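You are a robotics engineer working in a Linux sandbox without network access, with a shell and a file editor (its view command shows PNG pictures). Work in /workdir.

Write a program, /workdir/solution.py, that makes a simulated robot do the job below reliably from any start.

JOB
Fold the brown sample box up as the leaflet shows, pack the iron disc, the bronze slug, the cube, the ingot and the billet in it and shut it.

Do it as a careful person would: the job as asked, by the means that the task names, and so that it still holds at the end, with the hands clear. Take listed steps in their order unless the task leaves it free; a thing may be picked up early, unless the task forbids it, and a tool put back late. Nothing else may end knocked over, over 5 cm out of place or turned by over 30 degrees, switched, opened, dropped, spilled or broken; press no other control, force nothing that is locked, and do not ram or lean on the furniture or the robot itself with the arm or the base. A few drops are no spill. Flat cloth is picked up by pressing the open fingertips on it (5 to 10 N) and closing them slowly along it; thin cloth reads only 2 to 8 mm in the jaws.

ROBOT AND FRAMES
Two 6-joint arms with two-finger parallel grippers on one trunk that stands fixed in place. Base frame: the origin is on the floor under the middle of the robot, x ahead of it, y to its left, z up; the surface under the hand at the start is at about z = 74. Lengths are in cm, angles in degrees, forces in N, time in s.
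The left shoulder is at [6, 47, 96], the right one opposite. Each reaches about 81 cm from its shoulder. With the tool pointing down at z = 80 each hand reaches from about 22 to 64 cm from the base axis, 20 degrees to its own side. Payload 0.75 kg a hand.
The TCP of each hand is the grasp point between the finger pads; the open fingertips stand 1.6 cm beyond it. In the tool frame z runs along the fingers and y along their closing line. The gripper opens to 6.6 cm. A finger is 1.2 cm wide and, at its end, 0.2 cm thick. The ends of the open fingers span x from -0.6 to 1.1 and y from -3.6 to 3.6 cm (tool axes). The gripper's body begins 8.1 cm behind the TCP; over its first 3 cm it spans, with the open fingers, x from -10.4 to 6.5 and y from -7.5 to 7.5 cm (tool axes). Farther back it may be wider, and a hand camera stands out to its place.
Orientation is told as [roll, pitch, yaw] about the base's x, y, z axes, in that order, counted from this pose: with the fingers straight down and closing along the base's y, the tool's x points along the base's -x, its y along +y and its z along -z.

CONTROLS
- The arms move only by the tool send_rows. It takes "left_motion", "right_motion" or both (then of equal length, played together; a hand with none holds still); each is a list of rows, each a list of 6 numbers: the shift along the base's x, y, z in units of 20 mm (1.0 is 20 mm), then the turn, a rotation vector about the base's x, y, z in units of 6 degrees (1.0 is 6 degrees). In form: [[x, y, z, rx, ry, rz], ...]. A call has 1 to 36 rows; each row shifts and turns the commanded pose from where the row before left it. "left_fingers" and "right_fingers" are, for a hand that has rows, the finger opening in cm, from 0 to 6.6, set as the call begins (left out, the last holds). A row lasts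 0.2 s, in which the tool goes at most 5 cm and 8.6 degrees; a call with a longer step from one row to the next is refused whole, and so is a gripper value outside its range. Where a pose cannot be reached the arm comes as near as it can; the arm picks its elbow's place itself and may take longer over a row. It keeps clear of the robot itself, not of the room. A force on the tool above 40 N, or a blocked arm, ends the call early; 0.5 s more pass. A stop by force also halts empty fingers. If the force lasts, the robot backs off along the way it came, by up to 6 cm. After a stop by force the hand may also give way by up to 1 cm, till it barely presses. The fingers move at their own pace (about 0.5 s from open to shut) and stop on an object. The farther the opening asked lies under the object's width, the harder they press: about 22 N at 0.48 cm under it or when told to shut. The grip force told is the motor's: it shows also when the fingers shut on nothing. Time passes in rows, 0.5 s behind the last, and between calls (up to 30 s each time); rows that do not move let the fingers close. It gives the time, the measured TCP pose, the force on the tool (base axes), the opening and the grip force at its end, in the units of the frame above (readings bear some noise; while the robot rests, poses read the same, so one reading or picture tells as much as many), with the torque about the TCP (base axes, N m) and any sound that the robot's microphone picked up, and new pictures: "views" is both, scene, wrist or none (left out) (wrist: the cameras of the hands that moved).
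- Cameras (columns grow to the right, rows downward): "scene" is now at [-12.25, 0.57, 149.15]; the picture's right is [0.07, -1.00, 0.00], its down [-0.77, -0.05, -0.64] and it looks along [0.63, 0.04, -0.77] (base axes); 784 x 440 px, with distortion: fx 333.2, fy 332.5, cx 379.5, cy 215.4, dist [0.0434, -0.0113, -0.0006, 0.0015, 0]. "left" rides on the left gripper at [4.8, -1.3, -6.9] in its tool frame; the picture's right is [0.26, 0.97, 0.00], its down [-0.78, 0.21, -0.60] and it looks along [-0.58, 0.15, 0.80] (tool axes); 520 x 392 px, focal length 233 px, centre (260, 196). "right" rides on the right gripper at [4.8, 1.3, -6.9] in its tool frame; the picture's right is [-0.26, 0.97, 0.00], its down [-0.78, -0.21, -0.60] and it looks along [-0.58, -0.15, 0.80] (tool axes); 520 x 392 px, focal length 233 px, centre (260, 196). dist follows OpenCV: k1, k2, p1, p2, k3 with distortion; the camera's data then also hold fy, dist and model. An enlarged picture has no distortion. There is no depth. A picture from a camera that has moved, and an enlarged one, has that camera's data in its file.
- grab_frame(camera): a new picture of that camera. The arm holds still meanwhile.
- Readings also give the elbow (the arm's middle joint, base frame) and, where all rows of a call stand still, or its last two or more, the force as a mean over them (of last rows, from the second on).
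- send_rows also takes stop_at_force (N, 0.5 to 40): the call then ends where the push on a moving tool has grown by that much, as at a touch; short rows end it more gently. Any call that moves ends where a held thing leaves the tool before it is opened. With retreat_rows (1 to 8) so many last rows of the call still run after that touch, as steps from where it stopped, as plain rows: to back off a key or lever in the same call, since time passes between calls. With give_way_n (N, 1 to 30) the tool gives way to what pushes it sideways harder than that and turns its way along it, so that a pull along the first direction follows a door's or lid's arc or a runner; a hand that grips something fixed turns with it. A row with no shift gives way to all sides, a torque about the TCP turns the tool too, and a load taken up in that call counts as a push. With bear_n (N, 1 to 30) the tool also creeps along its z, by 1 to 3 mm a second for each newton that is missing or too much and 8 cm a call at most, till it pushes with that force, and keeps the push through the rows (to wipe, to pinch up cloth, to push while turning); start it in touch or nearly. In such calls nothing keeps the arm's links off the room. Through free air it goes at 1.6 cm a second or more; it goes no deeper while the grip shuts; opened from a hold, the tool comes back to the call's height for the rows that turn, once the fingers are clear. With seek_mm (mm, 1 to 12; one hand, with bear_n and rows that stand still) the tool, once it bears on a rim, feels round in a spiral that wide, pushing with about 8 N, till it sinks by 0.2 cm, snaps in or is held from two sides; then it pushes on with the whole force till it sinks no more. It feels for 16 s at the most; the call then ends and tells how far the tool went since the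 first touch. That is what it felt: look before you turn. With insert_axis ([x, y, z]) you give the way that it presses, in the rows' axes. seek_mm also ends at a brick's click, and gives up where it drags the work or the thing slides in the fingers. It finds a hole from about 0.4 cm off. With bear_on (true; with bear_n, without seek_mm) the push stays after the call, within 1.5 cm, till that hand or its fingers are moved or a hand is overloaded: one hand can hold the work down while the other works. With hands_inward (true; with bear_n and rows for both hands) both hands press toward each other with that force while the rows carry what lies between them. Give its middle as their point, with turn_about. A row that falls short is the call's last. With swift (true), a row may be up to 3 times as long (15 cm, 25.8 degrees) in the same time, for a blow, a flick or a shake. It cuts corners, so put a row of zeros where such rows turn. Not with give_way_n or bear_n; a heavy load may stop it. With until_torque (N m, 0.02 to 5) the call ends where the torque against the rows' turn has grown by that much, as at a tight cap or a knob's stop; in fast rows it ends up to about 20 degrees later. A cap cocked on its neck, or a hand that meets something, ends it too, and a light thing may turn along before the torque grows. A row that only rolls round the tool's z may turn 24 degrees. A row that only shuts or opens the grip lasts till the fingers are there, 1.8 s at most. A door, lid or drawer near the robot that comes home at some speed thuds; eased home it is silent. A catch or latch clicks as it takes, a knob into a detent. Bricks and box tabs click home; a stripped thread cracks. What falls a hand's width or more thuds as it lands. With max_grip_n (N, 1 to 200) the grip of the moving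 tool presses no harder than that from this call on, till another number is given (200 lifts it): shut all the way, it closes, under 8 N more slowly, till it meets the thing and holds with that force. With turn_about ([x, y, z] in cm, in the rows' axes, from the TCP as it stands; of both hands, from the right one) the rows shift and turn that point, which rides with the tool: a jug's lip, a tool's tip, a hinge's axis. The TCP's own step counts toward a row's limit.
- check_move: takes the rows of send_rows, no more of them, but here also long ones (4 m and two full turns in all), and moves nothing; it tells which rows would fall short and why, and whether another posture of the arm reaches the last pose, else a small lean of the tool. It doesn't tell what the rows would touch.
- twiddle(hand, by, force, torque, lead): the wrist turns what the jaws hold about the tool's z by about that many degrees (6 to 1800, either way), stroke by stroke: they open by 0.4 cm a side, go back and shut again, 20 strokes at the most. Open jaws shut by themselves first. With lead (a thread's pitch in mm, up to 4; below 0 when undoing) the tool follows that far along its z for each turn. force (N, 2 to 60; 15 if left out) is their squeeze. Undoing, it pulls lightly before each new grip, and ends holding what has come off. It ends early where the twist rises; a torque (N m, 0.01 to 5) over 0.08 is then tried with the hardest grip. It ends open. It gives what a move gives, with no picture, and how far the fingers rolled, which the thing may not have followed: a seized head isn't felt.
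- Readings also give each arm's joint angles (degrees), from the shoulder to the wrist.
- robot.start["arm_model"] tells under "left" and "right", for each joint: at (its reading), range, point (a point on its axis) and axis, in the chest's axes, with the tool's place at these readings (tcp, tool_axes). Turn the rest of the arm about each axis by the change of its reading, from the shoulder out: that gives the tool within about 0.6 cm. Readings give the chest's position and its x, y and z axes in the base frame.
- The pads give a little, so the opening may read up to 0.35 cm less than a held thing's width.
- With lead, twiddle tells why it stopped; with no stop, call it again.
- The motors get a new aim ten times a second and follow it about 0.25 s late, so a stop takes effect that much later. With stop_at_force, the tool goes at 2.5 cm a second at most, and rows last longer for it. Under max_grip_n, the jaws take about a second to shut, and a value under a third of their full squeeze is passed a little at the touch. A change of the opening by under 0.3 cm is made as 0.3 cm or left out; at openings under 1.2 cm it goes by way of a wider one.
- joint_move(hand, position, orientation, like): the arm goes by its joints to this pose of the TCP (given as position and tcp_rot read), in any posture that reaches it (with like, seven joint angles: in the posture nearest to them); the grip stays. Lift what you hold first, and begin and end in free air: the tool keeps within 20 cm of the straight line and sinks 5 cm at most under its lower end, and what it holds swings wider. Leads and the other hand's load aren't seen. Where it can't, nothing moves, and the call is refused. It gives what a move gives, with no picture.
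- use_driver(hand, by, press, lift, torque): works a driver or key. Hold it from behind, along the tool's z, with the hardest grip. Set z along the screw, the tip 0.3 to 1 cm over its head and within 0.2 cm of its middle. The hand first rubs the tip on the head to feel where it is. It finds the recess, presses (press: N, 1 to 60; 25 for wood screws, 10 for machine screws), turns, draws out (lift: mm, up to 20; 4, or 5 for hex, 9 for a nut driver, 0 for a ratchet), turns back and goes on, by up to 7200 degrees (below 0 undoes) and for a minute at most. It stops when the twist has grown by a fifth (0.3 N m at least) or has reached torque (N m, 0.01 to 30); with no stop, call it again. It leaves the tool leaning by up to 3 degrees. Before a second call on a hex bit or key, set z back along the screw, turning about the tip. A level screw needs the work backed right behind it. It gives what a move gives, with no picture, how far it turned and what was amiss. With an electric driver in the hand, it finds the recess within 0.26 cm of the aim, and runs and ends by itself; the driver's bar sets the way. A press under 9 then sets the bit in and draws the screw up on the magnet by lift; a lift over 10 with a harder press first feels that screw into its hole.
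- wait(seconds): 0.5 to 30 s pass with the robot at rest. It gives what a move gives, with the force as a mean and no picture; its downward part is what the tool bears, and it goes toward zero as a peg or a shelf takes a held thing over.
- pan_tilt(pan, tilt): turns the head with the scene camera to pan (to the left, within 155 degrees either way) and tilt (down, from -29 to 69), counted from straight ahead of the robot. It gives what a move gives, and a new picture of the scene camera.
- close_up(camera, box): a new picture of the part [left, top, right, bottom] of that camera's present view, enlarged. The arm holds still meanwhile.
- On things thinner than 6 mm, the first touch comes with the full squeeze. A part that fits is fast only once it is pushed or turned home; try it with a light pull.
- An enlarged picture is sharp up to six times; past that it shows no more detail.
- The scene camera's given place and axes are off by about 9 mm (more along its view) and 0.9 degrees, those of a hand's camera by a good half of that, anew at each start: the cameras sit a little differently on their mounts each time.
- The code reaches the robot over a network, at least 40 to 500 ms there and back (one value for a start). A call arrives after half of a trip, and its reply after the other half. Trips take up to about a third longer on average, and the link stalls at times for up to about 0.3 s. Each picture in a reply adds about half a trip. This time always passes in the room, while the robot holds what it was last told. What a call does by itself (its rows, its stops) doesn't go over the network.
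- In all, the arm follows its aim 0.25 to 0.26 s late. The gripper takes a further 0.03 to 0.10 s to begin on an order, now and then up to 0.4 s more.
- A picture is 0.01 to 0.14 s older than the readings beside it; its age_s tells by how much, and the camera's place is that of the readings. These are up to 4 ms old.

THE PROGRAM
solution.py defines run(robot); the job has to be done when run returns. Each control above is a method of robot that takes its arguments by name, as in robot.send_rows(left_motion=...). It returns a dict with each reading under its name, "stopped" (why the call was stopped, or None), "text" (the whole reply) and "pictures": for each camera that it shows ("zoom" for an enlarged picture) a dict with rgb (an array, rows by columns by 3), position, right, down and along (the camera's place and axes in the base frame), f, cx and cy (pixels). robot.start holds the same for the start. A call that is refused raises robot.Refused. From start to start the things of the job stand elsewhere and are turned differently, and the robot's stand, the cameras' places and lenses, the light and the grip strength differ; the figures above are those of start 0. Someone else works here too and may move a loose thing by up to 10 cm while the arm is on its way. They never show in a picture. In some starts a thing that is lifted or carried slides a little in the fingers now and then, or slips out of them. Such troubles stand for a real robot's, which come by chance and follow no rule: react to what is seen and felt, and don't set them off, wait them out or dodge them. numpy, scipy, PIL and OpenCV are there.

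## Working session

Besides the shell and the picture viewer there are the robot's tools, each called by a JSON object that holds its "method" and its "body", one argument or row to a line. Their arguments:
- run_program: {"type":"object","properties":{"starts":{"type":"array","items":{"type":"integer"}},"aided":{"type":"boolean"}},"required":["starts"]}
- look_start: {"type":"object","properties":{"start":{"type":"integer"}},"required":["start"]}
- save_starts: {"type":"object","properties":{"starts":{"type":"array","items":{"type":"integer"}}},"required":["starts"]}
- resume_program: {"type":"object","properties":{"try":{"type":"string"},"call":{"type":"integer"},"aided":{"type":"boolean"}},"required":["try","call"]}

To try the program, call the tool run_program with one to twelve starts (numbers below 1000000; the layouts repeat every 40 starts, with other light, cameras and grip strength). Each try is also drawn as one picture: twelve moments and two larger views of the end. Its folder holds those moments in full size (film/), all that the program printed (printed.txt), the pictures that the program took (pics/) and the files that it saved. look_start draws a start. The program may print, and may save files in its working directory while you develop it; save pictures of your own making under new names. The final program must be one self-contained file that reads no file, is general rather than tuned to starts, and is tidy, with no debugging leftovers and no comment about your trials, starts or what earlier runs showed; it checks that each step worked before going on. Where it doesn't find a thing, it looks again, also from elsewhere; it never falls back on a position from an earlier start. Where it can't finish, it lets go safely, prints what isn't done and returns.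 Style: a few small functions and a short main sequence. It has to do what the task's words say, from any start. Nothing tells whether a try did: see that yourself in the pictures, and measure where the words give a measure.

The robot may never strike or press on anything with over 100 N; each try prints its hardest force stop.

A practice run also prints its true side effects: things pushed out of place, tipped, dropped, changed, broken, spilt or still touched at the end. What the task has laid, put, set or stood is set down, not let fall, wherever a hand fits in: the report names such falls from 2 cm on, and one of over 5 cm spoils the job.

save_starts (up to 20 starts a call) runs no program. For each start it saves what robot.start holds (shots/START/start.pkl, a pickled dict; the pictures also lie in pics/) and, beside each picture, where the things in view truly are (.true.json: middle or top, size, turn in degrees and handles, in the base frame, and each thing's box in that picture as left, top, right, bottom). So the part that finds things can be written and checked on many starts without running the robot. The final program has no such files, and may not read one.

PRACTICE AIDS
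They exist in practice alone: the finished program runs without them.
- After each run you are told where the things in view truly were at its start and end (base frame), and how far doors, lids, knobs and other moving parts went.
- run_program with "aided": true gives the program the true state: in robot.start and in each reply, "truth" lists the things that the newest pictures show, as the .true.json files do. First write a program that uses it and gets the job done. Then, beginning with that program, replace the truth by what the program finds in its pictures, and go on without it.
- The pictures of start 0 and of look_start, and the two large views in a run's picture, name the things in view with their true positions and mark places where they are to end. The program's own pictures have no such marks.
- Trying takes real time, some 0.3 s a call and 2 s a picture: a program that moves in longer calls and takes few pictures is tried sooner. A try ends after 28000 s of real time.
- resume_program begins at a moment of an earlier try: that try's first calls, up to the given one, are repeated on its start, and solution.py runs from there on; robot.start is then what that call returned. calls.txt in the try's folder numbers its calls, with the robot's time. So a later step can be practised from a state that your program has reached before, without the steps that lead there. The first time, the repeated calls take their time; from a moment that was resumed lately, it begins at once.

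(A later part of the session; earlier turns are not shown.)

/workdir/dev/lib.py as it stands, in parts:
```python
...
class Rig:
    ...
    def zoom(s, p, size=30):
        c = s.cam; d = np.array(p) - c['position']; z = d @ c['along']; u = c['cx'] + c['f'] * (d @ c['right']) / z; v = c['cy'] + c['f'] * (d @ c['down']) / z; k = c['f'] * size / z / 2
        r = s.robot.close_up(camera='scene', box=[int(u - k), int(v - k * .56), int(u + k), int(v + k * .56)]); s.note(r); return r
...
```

```bash
cd /workdir && cat dev/lib.py
```

```text
import pickle
import numpy as np
from scipy.spatial.transform import Rotation as Rot
np.set_printoptions(precision=2,suppress=True,linewidth=170)
X, Y, Z = np.eye(3)
DOWN = np.diag([-1.0, 1.0, -1.0])
TABLE = 74.0
TIP = np.array([0.35, 0, 1.7])
AXES = (Z, Y, Y, Z, Y, Z)
LINKS = np.array([[0, 0, 0], [5.95, 0, 30], [0, 0, 30], [0, 0, 0], [0, 0, 0], [0, 0, 19.97]])
LIMITS = np.array([[-175, -104, 2, -175, -105, -175], [175, 70, 178, 175, 126, 175]])
STIFF = np.array([2.5, 6, 6, 1.2, 2.5, 0.3])
HULL = np.array([[-.5, -5, -8, 3.5], [-.5, 0, -8, 3.5], [-.5, 5, -8, 3.5], [4.3, 0, -8, 2.5], [-8, 0, -11, 3.5], [0, 0, -13, 4], [0, 0, -19, 4]])

def unit(v): return np.asarray(v, float) / np.linalg.norm(v)
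def rot(axis, deg):
    x, y, z = unit(axis); K = np.array([[0, -z, y], [z, 0, -x], [-y, x, 0]]); t = np.radians(deg)
    return np.eye(3) + np.sin(t) * K + (1 - np.cos(t)) * K @ K
def rotvec(R): return Rot.from_matrix(R).as_rotvec(degrees=True)
def pose(p, R=np.eye(3)):
    T = np.eye(4); T[:3, :3] = R; T[:3, 3] = p
    return T
def apply(T, p): return np.asarray(p, float) @ T[:3, :3].T + T[:3, 3]
def shift(T, d): return pose(T[:3, 3] + d, T[:3, :3])
def turn(point, axis, deg):
    R = rot(axis, deg)
    return pose(point - R @ point, R)
def between(A, B): return np.r_[B[:3, 3] - A[:3, 3], rotvec(B[:3, :3] @ A[:3, :3].T)]
def interp(A, B, t):
    d = between(A, B) * t
    return pose(A[:3, 3] + d[:3], Rot.from_rotvec(d[3:], degrees=True).as_matrix() @ A[:3, :3])
def count(A, B, step, deg):
    d = between(A, B)
    return int(max(np.linalg.norm(d[:3]) / step, np.linalg.norm(d[3:]) / deg)) + 1
def flat(x, y, yaw, z=TABLE): return pose([x, y, z], rot(Z, yaw))
def axes(z, y):
    z = unit(z); y = unit(y - z * np.dot(y, z))
    return np.column_stack([np.cross(y, z), y, z])
def lean(az, tilt, close): return rot(rot(Z, az) @ Y, tilt) @ axes(-Z, rot(Z, close) @ X)
def tip(p, R, y=0): return pose(np.asarray(p, float) - R @ (TIP + [0, y, 0]), R)
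def wrap(a): return (a + 180) % 360 - 180
inv = np.linalg.inv

class Arm:
    def __init__(s, name, r):
        s.h = name; s.side = 1 if name == 'left' else -1
        s.sign = np.array([-s.side, 1, 1, -s.side, 1, -s.side]); s.shoulder = np.array([6, 47 * s.side, 96.0])
        s.offs = np.zeros(6); s.slack = np.zeros(6); s.lost = False; s.push = np.zeros(3)
        s.read(r); s.settle()
    def chain(s, q):
        R = np.eye(3); P = [s.shoulder]; A = []
        for a, d, l in zip(AXES, q, LINKS):
            A.append(R @ a); R = R @ rot(a, d); P.append(P[-1] + R @ l)
        return pose(P[-1], R), np.array(P[:-1]), np.array(A)
    def fk(s, q): return s.chain(q)[0]
    def ik(s, T, near):
        w = T[:3, 3] - LINKS[5, 2] * T[:3, 2] - s.shoulder; a = np.linalg.norm(LINKS[1]); b = LINKS[2, 2]
        d = min(np.linalg.norm(w), a + b - 1e-3); slope = np.arctan2(np.hypot(*w[:2]), w[2])
        up = slope - np.arccos((a * a + d * d - b * b) / (2 * a * d)); fore = slope + np.arccos((b * b + d * d - a * a) / (2 * b * d))
        up -= np.arctan2(LINKS[1, 0], LINKS[1, 2]); q = np.degrees([np.arctan2(w[1], w[0]), up, fore - up])
        M = (rot(Z, q[0]) @ rot(Y, q[1] + q[2])).T @ T[:3, :3]
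        e = np.degrees([np.arctan2(M[1, 2], M[0, 2]), np.arccos(np.clip(M[2, 2], -1, 1)), np.arctan2(M[2, 1], -M[2, 0])])
        Q = [np.r_[q, near[3:] + wrap(e - near[3:])] for e in (e, e * [1, -1, 1] + [180, 0, 180])]
        return min(Q, key=lambda q: np.abs(q - near).sum())
    def read(s, r):
        s.told = pose(r[s.h + '_position'], Rot.from_euler('xyz', r[s.h + '_tcp_rot'], degrees=True).as_matrix() @ DOWN)
        s.q = s.ik(s.told, np.delete(r[s.h + '_joint angles'], 2) * s.sign) + s.offs; s.T = s.fk(s.q)
        s.w = r[s.h + '_gripper_width']; s.F = np.array(r[s.h + '_ft_force']); s.grip = r[s.h + '_finger_force']
    def settle(s): s.cmd = s.told; s.qa = s.q; s.aim = s.T
    def order(s, q):
        T, P, A = s.chain(q); d = np.linalg.norm((P[4] - P[0])[:2]); J = np.cross(A, T[:3, 3] - P)
        sag = np.array([0, .2 + .0235 * d, .37, -.02 * J[3, 2], -.1, 0]); band = np.array([.18, .55 + .0135 * d, .5, .22, .33, .2])
        give = J @ s.push / 100 / STIFF
        load = np.clip(give / .15, -1, 1)
        s.slack = np.clip(s.slack + (q - s.qa) / .15, -1, 1) * (1 - abs(load)) + load; s.qa = q; s.aim = T
        return q - s.offs - sag + band * s.slack + give
    def rows(s, T):
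        C = s.fk(s.order(s.ik(T, s.qa))); n = count(s.cmd, C, 4.8, 8.4)
        row = between(s.cmd, C) / [2, 2, 2, 6, 6, 6] / n; s.cmd = C
        return [row.tolist()] * n
    def hull(s, q, w=5):
        T, P, _ = s.chain(q)
        H = np.vstack([HULL] + [[[0, k * (w / 2 + 1.2), -3.5, 2.2], [.3, k * (w / 2 + .4), 0, 1]] for k in (1, -1)])
        return np.vstack([np.c_[apply(T, H[:, :3]), H[:, 3]]] + [np.r_[P[4] + (P[2] - P[4]) * t, 4] for t in (.2, .4, .6)])
    def room(s, q, w=5):
        H = s.hull(q, w); O = s.other.hull(s.other.q, s.other.w)
        arm = (np.linalg.norm(H[:, None, :3] - O[:, :3], axis=2) - H[:, None, 3] - O[:, 3]).min()
        deck = (np.hypot(np.maximum(H[:, 0] - 19.5, 0), np.maximum(H[:, 2] - 83.3, 0)) - H[:, 3]).min() - 2
        return min(arm, deck, (H[:7, 2] - H[:7, 3]).min() - TABLE)
    def solve(s, path, w=5):
        best = (-1e9, None)
        for near in ([0, 0, 0, 0, 60, 0], [0, 0, 0, 0, -60, 0]):
            q = np.array(near, float); Q = []
            for T in path: q = s.ik(T, q); Q.append(q)
            Q = np.array(Q)
            m = min(20, (Q - LIMITS[0]).min(), (LIMITS[1] - Q).min(), np.abs(Q[:, 4]).min() - 10, Q[:, 2].min() - 30, 6 * min(s.room(q, w) for q in Q))
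            if m > best[0]: best = (m, Q[0])
        return best

class Rig:
    def __init__(s, robot):
        s.robot = robot; s.r = robot.start; s.L = Arm('left', s.r); s.R = Arm('right', s.r); s.L.other = s.R; s.R.other = s.L
        s.tr = {}; s.note(s.r); s.cam = {k: v for k, v in s.r['pictures']['scene'].items() if k != 'rgb'}
    def note(s, r):
        for t in r.get('truth', []): s.tr[t['name'].replace('brown sample box', '').strip() or 'box'] = t
    def took(s, r, *moved):
        s.r = r; s.note(r); s.L.read(r); s.R.read(r)
        for l in r['text'].split('\n'):
            if 'sound' in l or 'click' in l or 'heard' in l or 'short' in l: print(l[:200])
        if r['stopped']:
            for h in moved: h.settle(); h.lost = True
            raise RuntimeError('STOP ' + r['stopped'][:200])
    def move(s, h, *steps, w=None, step=2.5, **kw):
        """steps: pose or (pose, push)"""
        rows = []
        for st in steps:
            T, F = st if isinstance(st, tuple) else (st, h.push)
            A, F0 = h.aim, h.push; n = max(count(A, T, step, min(6, 6 * step)), int(np.linalg.norm(F - F0) / 6) + 1)
            for t in np.arange(1, n + 1) / n: h.push = F0 + (F - F0) * t; rows += h.rows(interp(A, T, t))
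        if w is not None: kw[h.h + '_fingers'] = float(w)
        for i in range(0, len(rows), 36): s.took(s.robot.send_rows(**{h.h + '_motion': rows[i:i + 36]}, **kw), h)
    def press(s, h, F, **kw): s.move(h, (h.aim, F), **kw)
    def jump(s, h, q):
        h.lost = False; h.push = 0 * Z; c = h.order(q); h.cmd = h.fk(c)
        s.took(s.robot.joint_move(hand=h.h, position=h.cmd[:3, 3].tolist(), like=np.insert(c * h.sign, 2, 0).tolist(),
               orientation=Rot.from_matrix(h.cmd[:3, :3] @ DOWN).as_euler('xyz', degrees=True).tolist()), h)
    def travel(s, h, q):
        aside = lambda q, d: h.ik(shift(h.fk(q), [0, d * h.side, d / 3]), q)
        for d in (0, 8, 16, 24):
            way = [aside(h.qa, d), aside(q, d), q] if d else [q]
            room = min(h.room(a + (b - a) * t, h.w) for a, b in zip([h.qa] + way, way) for t in np.linspace(.1, 1, 10))
            if room > min(2, h.room(q, h.w) - .3, h.room(h.qa, h.w) - .3): break
        else: raise RuntimeError('no way')
        for q in way: s.jump(h, q)
    def pick(s, h, make, options, w=5):
        found = [h.solve(make(o), w) for o in options]; i = int(np.argmax([f[0] - .3 * i for i, f in enumerate(found)]))
        print('pick', h.h, options[i] if np.size(options[i])<4 else i, round(found[i][0]), found[i][1].round())
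        if found[i][0] < 0: raise RuntimeError('out of reach')
        s.travel(h, found[i][1])
        return options[i]
    # ---- dev only
    def boxT(s):
        b = s.tr['box']; return flat(*b['centre'][:2], b['yaw'])
    def zoom(s, p, size=30):
        c = s.cam; d = np.array(p) - c['position']; z = d @ c['along']; u = c['cx'] + c['f'] * (d @ c['right']) / z; v = c['cy'] + c['f'] * (d @ c['down']) / z; k = c['f'] * size / z / 2
        r = s.robot.close_up(camera='scene', box=[int(u - k), int(v - k * .56), int(u + k), int(v + k * .56)]); s.note(r); return r
    def look(s, *p, size=40): s.zoom(apply(s.boxT(), p or (0, 0, 0)), size); return s.boxT()
    def ang(s, *names): return ' '.join(f"{''.join(w[0] for w in n.split())}={s.tr[n]['now']}" for n in names if n in s.tr)
    def log(s, tag, h, *names, at=(0,0,0)):
        s.look(*at); b=s.tr['box']
        print(f"{tag} #{s.robot.n} e", (h.T[:3, 3] - h.aim[:3, 3]).round(1), 'F', h.F.round(), 'w', h.w, 'box', b['centre'], b['yaw'], s.ang(*names))
class Counter:
    def __init__(s, robot, n=0): s.__dict__.update(robot=robot, n=n, start=robot.start, Refused=robot.Refused)
    def __getattr__(s, k):
        f = getattr(s.robot, k)
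        def call(**a):
            r = f(**a); s.n += 1; return r
        return call
def save(g, name):
    d = {k: v for k, v in g.__dict__.items() if k != 'robot'}; d['n'] = g.robot.n
    pickle.dump(d, open(name + '.pkl', 'wb')); print('SAVED', name, 'at call', g.robot.n)
def load(robot, path):
    g = Rig.__new__(Rig); g.__dict__.update(pickle.load(open('/workdir/runs/' + path + '.pkl', 'rb'))); g.robot = Counter(robot, g.n)
    for h in (g.L,g.R): h.__dict__.setdefault('lost',False)
    return g
def rig0(robot):
    g = Rig(Counter(robot)); g.R.offs = np.array([-1.57, -0.21, 0.09, 3.92, 0.42, -1.82]); g.L.offs = np.array([0.3, 0.44, -0.54, -1.2, 0.57, 1.51]) * g.L.sign
    for h in (g.L, g.R): h.read(g.r); h.settle()
    return g
```

```bash
cd /workdir && cat dev/ops3.py; cat solution.py
```

```text
from lib import *
CARD=.29
HINGES={'front wall':('floor',(0,-8.16),-Y),'wall top':('front wall',(0,-12.66),-Y),'inner wall':('wall top',(0,-13.34),-Y),
        'back wall':('floor',(0,8.16),Y),'lid':('back wall',(0,12.66),Y),'lid flap':('lid',(0,27.9),Y)}
SIDES={1:'right',-1:'left'}
for s,n in SIDES.items():
    HINGES.update({n+' side':('floor',(9.15*s,0),s*X),n+' front ear':(n+' side',(0,-7.82),-Y),n+' back ear':(n+' side',(0,7.82),Y),n+' lid wing':('lid',(8.8*s,0),s*X)})
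def bend(name,deg):
    _,p,out=HINGES[name]
    return turn(np.r_[p,CARD/2],np.cross(out,Z),deg)
def frame(g,name,**k):
    if name=='floor': return g.boxT()
    return frame(g,HINGES[name][0])@bend(name,k.get('deg',g.tr.get(name,{'now':0})['now']))
def allang(g): return g.ang(*HINGES)
def show(g,tag,h=None,at=((0,-8,0),(0,16,3))):
    for p in at: g.look(*p)
    b=g.tr['box']; g.__dict__.setdefault('seen',{})
    print(f"{tag} #{g.robot.n}",'' if h is None else f"e{(h.T[:3,3]-h.aim[:3,3]).round(1)} F{h.F.round()} w{h.w}",b['centre'],b['yaw'],b['tilt'],' '.join(f"{''.join(w[0] for w in n.split())}={g.tr[n]['now']:.0f}" for n in HINGES if n in g.tr and abs(g.tr[n]['now']-g.seen.get(n,0))>1.5)); g.seen.update({n:g.tr[n]['now'] for n in HINGES if n in g.tr and abs(g.tr[n]['now']-g.seen.get(n,0))>1.5})
def lift(g,h,dz=9):
    g.move(h,(h.aim,0*Z),shift(h.aim,Z),step=.5); g.move(h,shift(h.aim,(dz-1)*Z))
    if h.lost: g.jump(h,h.qa)
def park(g,h): g.travel(h,h.solve([pose([26,h.side*42,104],axes(-Z,Y))])[1])
def land(g,h,T,w,P):
    g.move(h,shift(T,Z),w=w); g.move(h,T,(T,-P*Z),step=.4)
def drag(g,h,A,B,P,mu=.32):
    S=inv(A)@h.aim; d=(B@S-A@S)[:3,3]; F=-P*Z+mu*(P+5)*unit(d); n=count(A@S,B@S,1,4)
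    g.move(h,(h.aim,F),*[interp(A,B,(i+1)/n)@S for i in range(n)])
    g.move(h,(pose(np.r_[h.T[:2,3],h.aim[2,3]],h.T[:3,:3]),-P*Z))
def slide(g,h,A,B,spots,P,mu,w):
    S=spots[g.pick(h,lambda i:[shift(A@spots[i],8*Z)]+[interp(A,B,t)@spots[i] for t in np.linspace(0,1,8)],range(len(spots)))]
    land(g,h,A@S,w,P); drag(g,h,A,B,P,mu); lift(g,h)
def hold(g,h,p,w=6,P=20,via=(),tilt=25,rolls=(-90,90)):
    B=g.look(*p); p=apply(B,p)
    make=lambda o:tip(p,lean(o[0]*h.side,tilt,o[0]*h.side+o[1]))
    T=make(g.pick(h,lambda o:[shift(make(o),9*Z),make(o)]+[V@inv(B)@make(o) for V in via],[(a,c) for a in (90,110,130) for c in rolls]))
    land(g,h,T,w,P)
    if via: drag(g,h,B,via[0],P)
def ear_pinch(g,h,s,top=45):
    B=g.look(); name=SIDES[s]+' side'; w=3.97
    def P(k,x,z,roll): return B@tip((s*x,9.7,z),rot(-s*Y,roll)@axes(-Z,k*s*X),k*w/2)
    k=g.pick(h,lambda k:[P(k,14.1,8,-8),P(k,14.1,0,-8),P(k,12.5,0,0),shift(B@bend(name,top)@inv(B)@P(k,13.4,0,0),-s*B[:3,0])],[s,-s])
    at=lambda:apply(inv(B)@h.T,TIP+[0,k*h.w/2,0])*[s,1,1]
    g.move(h,P(k,14.1,2.5,-8),w=5); g.move(h,P(k,14.1,1.5,-8),w=w); g.move(h,P(k,14.1,-.2,-8),P(k,12.4,-.2,-8),step=.35)
    x,_,z=at(); g.move(h,(P(k,x-.3,-.1,1),-8*Z),step=.3); print('seat',h.w,round(at()[2]-z,2))
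    g.move(h,*[h.aim]*3,(P(k,x,-.1,.5),-5*Z),w=0); print('grip',h.w,h.grip)
    D=pose(B[:3,0]*s*(at()[0]-13.38))@B; T=pose(np.r_[h.T[:2,3],h.aim[2,3]],h.aim[:3,:3]); arc=lambda a:D@bend(name,a)@inv(D)@T
    g.move(h,*[arc(a) for a in np.linspace(3,top,14)]); show(g,'top',h,[(0,0,0)])
    g.move(h,*[(arc(a),0*Z) for a in np.linspace(top-4,top-22,5)])
    g.move(h,h.aim,w=4.6); g.move(h,shift(h.aim,-3*h.aim[:3,2]),step=.7); lift(g,h,5)
def place(g,x,y): slide(g,g.R,g.look(),flat(x,y,180),[tip([x,10.4,.29],axes(-Z,k*Y)) for k in (1,-1) for x in (7,-7)],12,.32,6.2)
def trim(g,h,T,**kw):
    """go to T and make up for what the readings show is missing; returns the offset used"""
    g.move(h,T,**kw); e=np.zeros(3)
    for i in range(2):
        d=(T-h.T)[:3,3]
        if np.linalg.norm(d)<.07: break
        e+=d; g.move(h,shift(T,e))
    return e
def rock(g,h,end,deg):
    name='front wall' if end<0 else 'back wall'; hold(g,h.other,(0,10.3*end,CARD),w=0,P=18,tilt=32,rolls=(0,180)); B=g.look()
    arc=lambda k,a,z=1.8:B@tip(apply(bend(name,-a),(9.15,-2.5*end,z)),rot(X,(28-a)*end)@axes(-Z,k*X))
    k=g.pick(h,lambda k:[arc(k,0,9)]+[arc(k,a) for a in np.linspace(0,deg,5)],(1,-1))
    g.move(h,arc(k,0,5.5),w=5.6); g.move(h,arc(k,0),step=1); g.move(h,*[h.aim]*4,w=0); show(g,'clamp',h)
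    g.move(h,*[arc(k,a) for a in np.linspace(0,deg,12)]); g.robot.wait(seconds=4); show(g,'rocked',h)
    g.move(h,*[arc(k,a) for a in np.linspace(deg,20,5)]); lift(g,h.other)
    g.move(h,*[arc(k,a) for a in np.linspace(20,0,5)]); g.move(h,*[h.aim]*2,w=5.6); lift(g,h,8)
def brace(g,h,s,y=5,tilt=28):
    B=g.look()
    def P(k,z): return B@tip((s*8.6,y,z),rot(X,tilt*h.side)@axes(-Z,k*X))
    k=g.pick(h,lambda k:[P(k,9),P(k,CARD)],[1,-1]); g.move(h,P(k,6),w=6.6); land(g,h,P(k,CARD),6.6,18)
    g.move(h,*[shift(h.aim,-s*1.2*B[:3,0])]*4,w=0,max_grip_n=7,step=.3)
def sweep(g,h,s):
    B=g.look(); tilt=5 if s>0 else 0; y=-4.5*h.side
    def P(k,u,z): return B@tip((s*(9.15+u),y,z),rot(X,14*h.side)@rot(s*Y,tilt)@axes(-Z,k*s*X),k*3.3)
    way=[(5.3,.4),(4.0,.45),(3.4,1.7),(2.3,2.8),(.1,3.5),(-1.8,3.1),(-2.7,2.3)]
    k=g.pick(h,lambda k:[P(k,5.3,9)]+[P(k,*w) for w in way],[1,-1]); g.move(h,P(k,5.3,1.5),w=6.6)
    g.move(h,*[P(k,*w) for w in way],(P(k,-3.1,1.7),B[:3,:3]@[-5*s,0,-5]),step=.5); g.robot.wait(seconds=5); show(g,'swept',h,[(0,0,0)])
    g.move(h,*[(P(k,*w),0*Z) for w in way[::-1][:3]],P(k,2,3.5),step=.5); lift(g,h,7)
def fold_ear(g,h,s,end,top=132,start=-35):
    name=SIDES[s]+(' front ear' if end<0 else ' back ear'); g.look(0,8*end,0); S=g.boxT()@bend(SIDES[s]+' side',84)
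    def P(o,a,r=4.2):
        p=apply(S@bend(name,a),(s*(9.15+np.interp(a,[0,90],[1.9,2.4])),end*(7.82+r),-.5))
        return tip(p,lean(o[0]*h.side,30,o[1]))
    angs=np.linspace(start,top,19)
    o=g.pick(h,lambda o:[shift(P(o,angs[0]),6*Z)]+[P(o,a) for a in angs],[(a,c) for a in (105,90,75) for c in (90,-90)],w=0)
    g.move(h,P(o,angs[0]),w=0,step=1.5)
    g.move(h,*[P(o,a) for a in angs]); g.robot.wait(seconds=4); show(g,'ear',h,[(0,8*end,0)])
    g.move(h,*[P(o,a) for a in np.linspace(top,55,8)],shift(P(o,55),7*Z),step=1.5)
def roll_over(g,h):
    B=g.look()
    def P(k,u,z,t,w=0): return B@tip((0,-8.16-u,z),rot(X,t)@axes(-Z,-k*Y),-k*w/2)
    way=[(10.6,1.4,30),(9,1.5,30),(7.9,3.6,30),(6,5.8,30),(3.2,7.2,25),(2.2,7.3,20)]
    k=g.pick(h,lambda k:[P(k,10.6,8,30)]+[P(k,*w) for w in way]+[P(k,-2.8,1.2,0,5)],[1,-1]); g.move(h,P(k,10.6,3,30),w=0)
    g.move(h,*[P(k,*w) for w in way],step=.7)
    g.move(h,*[(P(k,*w,5),-3*Z*(w[1]<7)) for w in [(0,7.8,18),(-1.6,7.3,15),(-2.6,6.3,12),(-3.0,4.8,8),(-2.9,3.4,5),(-2.8,2.2,3),(-2.8,1.4,0)]],w=5,step=.5); show(g,'down',h,[(0,-8,0)])
    return lambda u,z,t:P(k,u,z,t)
def grip(g,h,w,n=3,**kw): g.move(h,*[h.aim]*n,w=w,**kw)
def raise_lid(g,h,rest=60):
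    B=g.look(0,16,3); a0=g.tr['back wall']['now']+g.tr['lid']['now']*.7
    def P(k,a,s=28.5,pitch=0): return B@bend('back wall',a)@tip((0,s,CARD/2),rot(X,pitch)@axes(-Y,k*Z))
    k=g.pick(h,lambda k:[shift(P(k,a0,33,15),5*Z),P(k,a0,33,15),P(k,a0,28.5,15),P(k,45),P(k,90)],(1,-1))
    g.move(h,P(k,a0,33,15),w=5); g.move(h,P(k,a0,29,15),P(k,a0+10,28.5,5),P(k,a0+15),step=1); grip(g,h,0); show(g,'flap',h)
    g.move(h,*[P(k,a) for a in np.linspace(a0+15,92,14)]); g.robot.wait(seconds=4); show(g,'up',h)
    g.move(h,*[P(k,a) for a in np.linspace(90,rest-5,8)]); grip(g,h,4); g.move(h,P(k,rest-5,34)); show(g,'free',h)
def wing(g,h,s,top=105):
    g.look(0,16,12); F=frame(g,'lid'); name=SIDES[s]+' lid wing'
    def P(k,a,y=23.2): return F@bend(name,a)@tip((s*11,y,CARD/2),rot(Z,-s*10)@axes(-Y,k*Z))
    k=g.pick(h,lambda k:[P(k,0,30)]+[P(k,a) for a in np.linspace(0,top,6)],(1,-1))
    g.move(h,P(k,0,29),w=4); g.move(h,P(k,0),step=1); grip(g,h,0); show(g,'wing',h,[(0,16,12)])
    g.move(h,*[P(k,a) for a in np.linspace(0,top,16)]); show(g,'top',h,[(0,16,12)])
    g.move(h,*[P(k,a) for a in np.linspace(top,55,8)]); grip(g,h,2); g.move(h,P(k,55,30)); show(g,'free',h,[(0,16,12)])
def hem(g,h,s):
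    g.look(0,16,12); F=frame(g,'lid'); w=2.6
    def P(k,u,t,y=23,n=-.5): return F@tip((s*(8.8+u),y,n),rot(Y,s*t)@axes(-Y,k*Z),-k*w/2)
    way=[(3,25,23,-1),(1.5,25,23,-1),(0,25,23,-.8),(-1.1,15),(-1.8,5),(-1.9,0)]
    k=g.pick(h,lambda k:[P(k,3,25,30)]+[P(k,*p) for p in way],(1,-1))
    g.move(h,P(k,3,25,29,-1),w=w); g.move(h,*[P(k,*p) for p in way],step=.7); show(g,'in',h,[(0,16,12)])
    grip(g,h,0); g.robot.wait(seconds=4); show(g,'shut',h,[(0,16,12)])
    grip(g,h,6.6); g.move(h,P(k,-1.9,0,33,-.5)); show(g,'free',h,[(0,16,12)])
def flap(g,h,top=132,start=0):
    B=g.look(0,20,12); F=frame(g,'lid'); a0=g.tr['back wall']['now']
    def P(k,a,y=28.4): return F@bend('back wall',-12*min(a,90)/90*(a>start))@bend('lid flap',a)@tip((0,y,CARD/2),axes(-Y,k*Z))
    k=g.pick(h,lambda k:[P(k,start,34)]+[P(k,a) for a in np.linspace(start,top,6)],(1,-1))
    g.move(h,P(k,start,33),w=3); g.move(h,P(k,start),step=1); grip(g,h,0)
    g.move(h,*[P(k,a) for a in np.linspace(start,top,16)]); g.robot.wait(seconds=4); show(g,'top',h,[(0,20,12)])
    g.move(h,*[P(k,a) for a in np.linspace(top,76,8)]); grip(g,h,2); g.move(h,P(k,76,33)); show(g,'free',h,[(0,20,12)])
def hem_flap(g,h):
    g.look(0,8,2); g.look(0,20,12); F=frame(g,"lid"); w=2.8; print(g.ang("back wall","lid"))
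    def Q(k,u,t,n=-.5): return F@tip((0,27.9+u,n),rot(X,-t*.6)@axes(-Y,k*Z),-k*w/2)
    way=[(3,25,-1),(1,25,-1),(-.5,25,-.8),(-1.8,15),(-2.6,5),(-2.7,0)]
    g.move(h,shift(h.aim,[0,-10,10])); k=g.pick(h,lambda k:[Q(k,14,25,3),Q(k,5,25,-1)]+[Q(k,*p) for p in way],(1,-1))
    g.look(0,8,2); g.look(0,20,12); F=frame(g,"lid"); print(g.ang("back wall","lid")); g.move(h,Q(k,5,25,-1),w=w)
    for p in way: g.move(h,Q(k,*p),step=.7); show(g,str(p),h,[(0,20,12)])
    grip(g,h,0); g.robot.wait(seconds=4); show(g,'shut',h,[(0,20,12)])
    grip(g,h,6.6); g.move(h,Q(k,4,0)); show(g,'free',h,[(0,20,12)])
SLOTS={'iron disc':(-3.4,2.9),'bronze slug':(3.6,2.9),'cube':(0,-2.7),'ingot':(-4.6,-2.7),'billet':(4.4,-2.7)}
def pack(g,h,name):
    g.zoom(g.tr[name]['centre']); t=g.tr[name]; B=g.look(); size=t['size']; w=min(size[:2])
    yaws=[t['yaw']+(90 if size[0]>size[1] else 0)+a for a in ((0,180) if abs(size[0]-size[1])>.3 else (0,90,180,270))]
    def P(o,z): return tip((*t['centre'][:2],z),axes(-Z,rot(Z,o[0])@X))
    def Q(o,z): return B@tip((*SLOTS[name],z),axes(-Z,o[1]*X))
    o=g.pick(h,lambda o:[P(o,84),P(o,75.3),Q(o,9),Q(o,.6)],[(y,k) for y in yaws for k in (1,-1)])
    g.move(h,P(o,79),w=min(6.6,w+2)); g.move(h,P(o,75.4),step=1); grip(g,h,0); print(name,h.w,h.grip)
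    g.move(h,P(o,77),P(o,83),Q(o,8),Q(o,2),step=3); g.move(h,Q(o,.6),step=.4); grip(g,h,w+.9); g.move(h,Q(o,2),Q(o,8))
def shut(g,h,w=6,ua=-6.1,be=63):
    B=g.look(0,8,2); g.look(0,16,8); a0=g.tr['back wall']['now']+.77*g.tr['lid']['now']
    def P(k,a,u,b,n=-.05):
        return B@bend('back wall',min(a,90))@bend('lid',max(a-90,0))@tip((0,27.9+u,n),rot(X,-b)@axes(-Y,k*Z),-k*w/2)
    ways=[[(a0,2,8,-1.5),(a0,-2.2,8,-1.5)],[(a,-2.2,np.interp(a,[a0,100],[8,be+3])) for a in np.linspace(a0,100,16)],
          [(102,-3.2,be+3)],[(104,-4.4,be+2)],[(106,ua,be)],[(a,ua,be) for a in np.linspace(106,140,9)],[(a,ua,be) for a in np.linspace(140,163,7)],
          [(167,ua,be)],[(170,ua,be)],[(173,ua,be+6)],[(176,ua,be+16)],[(180,ua,96)]]
    k=g.pick(h,lambda k:[P(k,a0,9,8,-1.5)]+[P(k,*p) for way in ways for p in way],(1,-1))
    for way in ways: g.move(h,*[P(k,*p) for p in way],w=w,step=1.5); way[-1][0]>105 and show(g,str(np.round(way[-1])),h,[(0,0,5),(0,8,14)] if way[-1][0]<150 else [(0,-3,5),(0,8,2)])
    g.press(h,-6*Z); g.robot.wait(seconds=4); show(g,'press',h,[(0,0,5)]); lift(g,h,6); g.robot.wait(seconds=4); show(g,'free',h,[(0,0,5)])
def shove(g,h,dy):
    B=g.look()
    def P(k,y,z): return B@tip((0,y,z),rot(X,35)@axes(-Z,k*X))
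    k=g.pick(h,lambda k:[P(k,-10.5,9),P(k,-10.5,1.5),P(k,dy-8.6,1.5)],(1,-1))
    g.move(h,P(k,-10.5,5),w=6.6); g.move(h,P(k,-10.5,1.5),P(k,dy-8.6,1.5),step=1); show(g,'shoved',h)
import sys; sys.path.insert(0,'/workdir/dev')
from ops3 import *
def run(robot):
    g=load(robot,'085_start0/shoved'); R=g.R; L=g.L
    shut(g,R); save(g,'shut'); park(g,R); g.robot.wait(seconds=20); show(g,'end',None,[(0,-3,5),(0,8,2)])
```

```bash
cd /workdir && cat dev/vis.py dev/cal0.py dev/top.py dev/shots.py dev/kin.py mont.py; ls runs/070_start0 runs/071_start0 | head -30; cat runs/070_start0/solution.py runs/071_start0/solution.py runs/072_start0/solution.py runs/075_start0/solution.py runs/076_start0/solution.py 2>/dev/null
```

```text
import cv2
from kin import *
CARD=0.27
def mirror(pts): return pts+[(-x,y) for x,y in pts[::-1]]
HALF=[(3.35,-17.55),(3.5,-17.87),(6.6,-17.87),(6.75,-17.55),(8.57,-17.55),(8.82,-13.34),(8.82,-12.68),(9.2,-12.68),(9.2,-7.85),(9.45,-7.85),(9.45,-13.62),(12.43,-13.62),(13.43,-11.65),(13.43,-7.85),(13.63,-7.85),(13.63,7.85),(13.43,7.85),(13.43,11.05),(12.43,13.0),(9.45,13.0),(9.45,7.85),(9.12,7.85),(9.12,12.65),(8.75,12.65),(8.75,13.25),(9.4,13.4),(10.2,14.0),(11.1,15.0),(12.35,17.25),(12.35,25.75),(8.75,27.15),(8.75,27.87),(8.2,27.87),(7.05,31.5)]
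OUTLINE=np.array(mirror(HALF))
SLOTS=[np.array([(a,-7.68),(a,-7.25),(b,-7.25),(b,-7.68)]) for a,b in((3.15,6.87),(-6.87,-3.15))]
def cam_pose(c): return pose(c['position'],Rot.from_matrix(np.column_stack([c['right'],c['down'],c['along']])).as_matrix())
def project(c,C,P):
    Q=(P-C[:3,3])@C[:3,:3]; z=np.maximum(Q[...,2],1e-3); x=Q[...,0]/z; y=Q[...,1]/z
    if c.get('dist') is not None:
        k1,k2,p1,p2,k3=c['dist']; r=np.minimum(x*x+y*y,3); s=1+r*(k1+r*(k2+r*k3))
        x,y=x*s+2*p1*x*y+p2*(r+2*x*x),y*s+p1*(r+2*y*y)+2*p2*x*y
    return np.stack([c['cx']+c['f']*x,c['cy']+c.get('fy',c['f'])*y],-1)
def apply(T,P): return np.asarray(P)@T[:3,:3].T+T[:3,3]
def nudge(T,v): return T@pose(v[:3],Rot.from_rotvec(np.radians(v[3:6])).as_matrix())
def sample(img,uv):
    sh=uv.shape[:-1]; m=uv.reshape(-1,sh[-1],2).astype(np.float32)
    return cv2.remap(img,m,None,cv2.INTER_LINEAR,borderMode=cv2.BORDER_REPLICATE).reshape(sh+img.shape[2:])
def flat_edges(step=0.35):
    P=[];N=[];I=[]
    for k,poly in enumerate([OUTLINE]+SLOTS):
        for i,(a,b) in enumerate(zip(poly,np.roll(poly,-1,0))):
            L=np.linalg.norm(b-a); d=(b-a)/L
            if L<.6 or (9.1<abs(a[0])<9.5 and abs(d[0])<.01): continue
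            n=int(L/step)
            for t in (np.arange(n)+.5)/n:
                if min(t,1-t)*L>.15: P.append(np.r_[a+(b-a)*t,CARD]); N.append([d[1],-d[0],0]); I.append(k*100+i)
    return np.array(P),np.array(N),np.array(I)
def fit_flat(c,C,ranges=(30,16,8,4,3),dbg=None):
    """C: camera pose in the box frame"""
    P0,N0,I0=flat_edges(); rgb=c['rgb'].astype(np.float32); h,w=rgb.shape[:2]
    red=cv2.GaussianBlur(rgb[...,0],(0,0),.7)
    dark=cv2.morphologyEx((rgb.max(2)<55).astype(np.uint8),cv2.MORPH_OPEN,np.ones((7,7)))
    dark=cv2.dilate(dark,np.ones((9,9))).astype(np.float32)
    C0=C.copy(); x=np.zeros(6)
    for r in ranges:
        C=nudge(C0,x); uv=project(c,C,P0); z=(P0-C[:3,3])@C[:3,2]
        ok=(z>3)&(uv[:,0]>3)&(uv[:,0]<w-4)&(uv[:,1]>3)&(uv[:,1]<h-4)
        if r>5: ok&=I0<100
        P,N,uv,I=P0[ok],N0[ok],uv[ok],I0[ok]
        if len(P)<20: return None
        t=project(c,C,P+np.cross(N,[0,0,.05]))-uv; n=np.c_[t[:,1],-t[:,0]]; n/=np.linalg.norm(n,axis=1)[:,None]
        n*=np.sign(((project(c,C,P+.05*N)-uv)*n).sum(1))[:,None]
        s=np.arange(-r,r+.1,.5); pts=uv[:,None]+s[None,:,None]*n[:,None]
        pr=sample(red,pts); g=(pr[:,:-2]-pr[:,2:])*(sample(dark,pts)[:,1:-1]<.1)
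        k=np.clip(g.argmax(1),1,g.shape[1]-2); i=np.arange(len(k)); a,b,cc=g[i,k-1],g[i,k],g[i,k+1]
        off=s[k+1]+.25*np.clip((a-cc)/np.minimum(a-2*b+cc,-1e-3),-1,1); good=(b>8)&(a>0)&(cc>0)
        tgt=uv+off[:,None]*n; P,n,tgt,I=P[good],n[good],tgt[good],I[good]
        f=lambda x:((project(c,nudge(C0,x),P)-tgt)*n).sum(1)
        for it in range(8):
            e=f(x); J=np.array([(f(x+d*1e-3)-e)/1e-3 for d in np.eye(6)]).T
            wt=1/(1+(e/max(.5,r/2*.6**it))**2); H=J.T@(J*wt[:,None])+np.eye(6)*.05
            x=x-np.linalg.solve(H,J.T@(wt*e)+.05*x)
    C=nudge(C0,x); e=f(x)
    if dbg is not None:
        im=c['rgb'][...,::-1].copy()
        for p,ee in zip(project(c,C,P),e): cv2.circle(im,tuple(np.round(p).astype(int).tolist()),1,(255,0,0) if abs(ee)<1 else (0,0,255),-1)
        dbg.append(im)
    return C,np.linalg.inv(H),(np.abs(e)<1).sum(),np.median(np.abs(e)),e,I,P
from mot import *
from vis import *
from scipy.optimize import least_squares
def calibrate(g,h,B,poses):
    L=[]
    for T in poses:
        g.go(h,T,views='wrist'); c=g.r['pictures'][h.h]; C0=np.linalg.inv(B)@cam_pose(c); best=None
        for d in ([0,0],[3,0],[-3,0],[0,3],[0,-3]):
            f=fit_flat(c,nudge(C0,np.r_[0,0,0,d,0]))
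            if f and (best is None or f[2]>best[2]): best=f
        print('view',best[2:4])
        L.append((h.q-h.offs,B@best[0],np.linalg.inv(read_pose(g.r,h.h))@cam_pose(c)))
    def res(x):
        o=[]
        for q,C,M in L:
            Tm=h.kin.fk(q+x[:6]); Tt=C@np.linalg.inv(nudge(M,x[6:12]))
            o.append(np.r_[Tt[:3,3]-Tm[:3,3],np.degrees(rotvec(Tt[:3,:3]@Tm[:3,:3].T))*.3])
        return np.r_[np.ravel(o),x*np.r_[[.04]*6,[.2]*3,[.15]*3]]
    s=least_squares(res,np.zeros(12)); print(h.h,s.x,s.fun[:-12].std())
    h.offs=s.x[:6]; h.mount=nudge(L[0][2],s.x[6:]); h.qa=h.qa+h.offs; h.aim=h.kin.fk(h.qa)
import sys,pickle,json,glob; sys.path.insert(0,'/workdir/dev')
from vis import *
def top(c,k=3,xr=(10,95),yr=(-80,50),z=74):
    ys=np.arange(yr[1],yr[0],-1/k); xs=np.arange(xr[1],xr[0],-1/k)
    P=np.stack([*np.meshgrid(xs,ys,indexing='ij'),np.full((len(xs),len(ys)),z)],-1)
    uv=project(c,cam_pose(c),P).astype(np.float32)
    return cv2.remap(c['rgb'],uv,None,cv2.INTER_LINEAR)
if __name__=='__main__':
    ims=[]
    for s in range(20):
        c=pickle.load(open(f'/workdir/shots/{s}/start.pkl','rb'))['pictures']['scene']; im=top(c)[...,::-1].copy()
        px=lambda x,y:(int((50-y)*3),int((95-x)*3))
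        cv2.circle(im,px(6,47),76*3,(255,0,0),1); cv2.circle(im,px(42,-15),3,(0,0,255),-1); cv2.putText(im,str(s),(4,20),0,.7,(0,0,255),2)
        ims.append(im)
    cv2.imwrite('/workdir/pics/m.png',np.vstack([np.hstack(ims[i:i+4]) for i in range(0,20,4)]))
import json,pickle
def shot(s):
    st=pickle.load(open(f'/workdir/shots/{s}/start.pkl','rb')); T={}
    for cam in ('left','right','scene'):
        j=json.load(open(f'/workdir/shots/{s}/pics/000_{cam}.true.json'))
        T.update({t['name'].replace('brown sample box','').strip() or 'box':t for t in (j if isinstance(j,list) else j[list(j)[-1]])})
    return st,T
import numpy as np
from scipy.spatial.transform import Rotation as Rot
DOWN = np.diag([-1.0, 1.0, -1.0])
JOINTS = [0, 1, 3, 4, 5, 6]
def rot(axis, deg):
    a=np.asarray(axis,float); a=a/np.linalg.norm(a); t=np.radians(deg)
    K=np.array([[0,-a[2],a[1]],[a[2],0,-a[0]],[-a[1],a[0],0]])
    return np.eye(3)+np.sin(t)*K+(1-np.cos(t))*K@K
def rotvec(R): return Rot.from_matrix(R).as_rotvec()
def pose(p,R):
    T=np.eye(4); T[:3,:3]=R; T[:3,3]=p; return T
def read_pose(r,h):
    return pose(r[h+'_position'],Rot.from_euler('xyz',r[h+'_tcp_rot'],degrees=True).as_matrix()@DOWN)
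class Kin:
    def __init__(s,start,h):
        m=start['arm_model'][h]; c=np.array(start['chest position'])
        s.q0=np.array(m['at'])[JOINTS]; s.lim=np.array(m['range'])[JOINTS]
        s.pt=np.array(m['point'])[JOINTS]+c; s.ax=np.array(m['axis'])[JOINTS]
        s.ax/=np.linalg.norm(s.ax,axis=1)[:,None]
        s.T0=pose(np.array(m['tcp'])+c,Rot.from_matrix(np.array(m['tool_axes']).T).as_matrix())
    def fk(s,q,full=False):
        T=np.eye(4); P=[];A=[]
        for p,a,d in zip(s.pt,s.ax,q-s.q0):
            P.append(T[:3,:3]@p+T[:3,3]); A.append(T[:3,:3]@a)
            R=rot(a,d); T=T@pose(p-R@p,R)
        T=T@s.T0
        if not full: return T
        P=np.array(P);A=np.array(A)
        return T,np.vstack([np.cross(A,T[:3,3]-P).T,A.T]),P
    def ik(s,T,q,n=30):
        q=np.array(q,float); W=np.array([1,1,1,20,20,20.])
        for i in range(n):
            C,J,_=s.fk(q,True)
            e=np.r_[T[:3,3]-C[:3,3],rotvec(T[:3,:3]@C[:3,:3].T)]*W
            if np.abs(e).max()<2e-3: break
            J=J*W[:,None]
            d=np.degrees(np.linalg.solve(J.T@J+0.3*np.eye(6),J.T@e))
            q=np.clip(q+d*min(1,25/np.abs(d).max()),s.lim[:,0],s.lim[:,1])
        return q,np.linalg.norm(e)
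def interp(A,B,t):
    return pose(A[:3,3]+(B[:3,3]-A[:3,3])*t,Rot.from_rotvec(rotvec(B[:3,:3]@A[:3,:3].T)*t).as_matrix()@A[:3,:3])
def row(A,B):
    return np.r_[(B[:3,3]-A[:3,3])/2,np.degrees(rotvec(B[:3,:3]@A[:3,:3].T))/6].tolist()
import sys
from PIL import Image
def mont(files,out,cols=2,scale=1):
    ims=[Image.open(f).convert('RGB') for f in files]
    ims=[i.resize((int(i.width*scale),int(i.height*scale)),Image.LANCZOS) for i in ims]
    w=max(i.width for i in ims);h=max(i.height for i in ims)
    W=Image.new('RGB',(w*cols,h*((len(ims)+cols-1)//cols)))
    for k,i in enumerate(ims): W.paste(i,((k%cols)*w,(k//cols)*h))
    W.save(out)
if __name__=='__main__':
    mont(sys.argv[4:],sys.argv[1],int(sys.argv[2]),float(sys.argv[3]))
runs/070_start0:
calls.txt
film
film.png
pics
printed.txt
rolled.pkl
solution.py

runs/071_start0:
calls.txt
film
film.png
pics
pressed.pkl
printed.txt
solution.py
import sys; sys.path.insert(0,'/workdir/dev')
from ops2 import *
def run(robot):
    g=load(robot,'067_start0/down'); R=g.R; h=L=g.L; B=g.boxT(); k=1; out=-B[:3,1]
    def P(u,z,t,w=0): return B@tip((0,-8.16-u,z),rot(X,t)@axes(-Z,-k*Y),-k*w/2)
    def say(t): show(g,t,h,[(0,-8,0)]); print(h.grip,apply(inv(B)@h.T,TIP),[l for l in g.r['text'].split('\n') if 'lick' in l or 'ound' in l])
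    g.move(h,(P(-.5,1.4,0),0*Z)); g.move(h,h.aim,h.aim,w=2.8)
    g.move(h,P(-1.1,1.2,0),(P(-1.1,.2,0),-5*Z),step=.4); say('floor')
    g.move(h,(P(-1.1,.3,0),0*Z)); g.move(h,*[h.aim]*5,w=0); say('b')
    for u,z,t,f in ((-.9,.3,0,5),(-.6,.4,0,10),(-.4,.4,0,14)):
        g.move(h,(P(u,z,t),f*out),P(u,z,t),P(u,z,t),step=.3); say(str((u,z,t)))
        if h.w<1.1: break
    g.move(h,(h.aim,0*Z)); g.move(h,h.aim,h.aim,w=5); lift(g,h); show(g,'free'); save(g,'rolled')
import sys; sys.path.insert(0,'/workdir/dev')
from ops2 import *
def run(robot):
    g=load(robot,'070_start0/rolled'); R=g.R; h=L=g.L; B=g.look(); k=1
    def P(u,z,t): return B@tip((0,-8.16-u,z),rot(X,t)@axes(-Z,-k*Y))
    def say(t): show(g,t,h,[(0,-8,0)]); print(h.grip,apply(inv(B)@h.T,TIP))
    g.move(h,P(-1.8,7,35),w=0); g.move(h,P(-1.8,4.0,35),step=.4); say('touch')
    for f in (5,10,15,20):
        g.move(h,(P(-1.8,3.8,35),-f*Z),P(-1.8,3.8,35),P(-1.8,3.8,35)); say(f)
    print(g.r['text'][:900]); print(list(g.r))
    lift(g,h); show(g,'free'); save(g,'pressed')
import sys; sys.path.insert(0,'/workdir/dev')
from ops2 import *
def run(robot):
    g=load(robot,'071_start0/pressed'); R=g.R; L=g.L
    g.move(R,R.aim,R.aim,w=6.6,max_grip_n=200); lift(g,R)
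    hold(g,L,(0,-1,CARD),via=[flat(40,5,180)]); show(g,'moved')
    for s in (-1,1): fold_ear(g,R,s,1); show(g,'free')
    lift(g,L); save(g,'ears')
    rock(g,L,1,45); show(g,'free'); save(g,'rocked')
import sys; sys.path.insert(0,'/workdir/dev')
from ops3 import *
def run(robot):
    g=load(robot,'072_start0/ears'); R=g.R; L=g.L
    hold(g,L,(0,-1,CARD))
    for s in (-1,1): fold_ear(g,R,s,1,top=155,start=20); show(g,'free')
    lift(g,L); save(g,'ears')
    rock(g,L,1,45); show(g,'free'); save(g,'rocked')
    hold(g,L,(0,2,CARD),via=[flat(38,5,180)]); raise_lid(g,R); save(g,'raised')
    wing(g,R,1); save(g,'wing'); hem(g,R,1); save(g,'hem')
import sys; sys.path.insert(0,'/workdir/dev')
from ops3 import *
def run(robot):
    g=load(robot,'075_start0/raised'); R=g.R; L=g.L
    drag(g,L,g.look(),flat(42.5,5,180),20)
    wing(g,R,1); save(g,'wing'); hem(g,R,1); save(g,'hem')
    wing(g,R,-1); hem(g,R,-1); save(g,'wings')
```

View /workdir/start0/pics/000_scene.png

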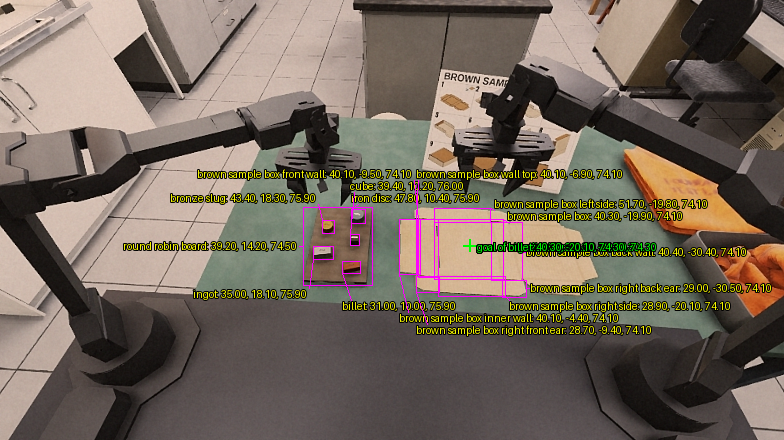

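```bash
cd /workdir && for r in 064 065 072 075 076 078 086; do echo $r $(ls runs/${r}_start0/pics | grep png | wc -l) $(ls runs/${r}_start0/pics | grep png | tail -2); done; ls runs/086_start0/pics | head; cat runs/086_start0/pics/$(ls runs/086_start0/pics | grep 'zoom.json' | tail -1); python3 -c "
from PIL import Image; import glob
print(Image.open(sorted(glob.glob('runs/086_start0/pics/*zoom.png'))[-1]).size)"
```

```text
064 52 238_zoom.png 239_zoom.png
065 39 242_zoom.png 243_zoom.png
072 26 332_zoom.png 333_zoom.png
075 26 386_zoom.png 387_zoom.png
076 26 455_zoom.png 458_zoom.png
078 16 553_zoom.png 563_zoom.png
086 22 605_zoom.png 606_zoom.png
564_zoom.json
564_zoom.png
565_zoom.json
565_zoom.png
572_zoom.json
572_zoom.png
573_zoom.json
573_zoom.png
575_zoom.json
575_zoom.png
{"position": [-12.25, 0.56, 149.15], "right": [0.0666, -0.9978, 0.0], "down": [-0.7702, -0.0514, -0.6357], "along": [0.6343, 0.0423, -0.7719], "f": 1730.9, "cx": -100.8, "cy": 39.2, "age_s": 0.024}(784, 443)
```

```bash
cd /workdir && f(){ ls runs/$1_start0/pics/*zoom.png | sed -n "$2p"; }; python3 mont.py pics/m.png 3 0.66 $(f 064 10) $(f 064 52) $(f 065 20) $(f 065 36) $(f 072 1) $(f 072 14) $(f 075 25) $(f 075 26) $(f 076 12) $(f 078 15) $(f 086 1) $(f 086 21)
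```

```text
(no output)
```

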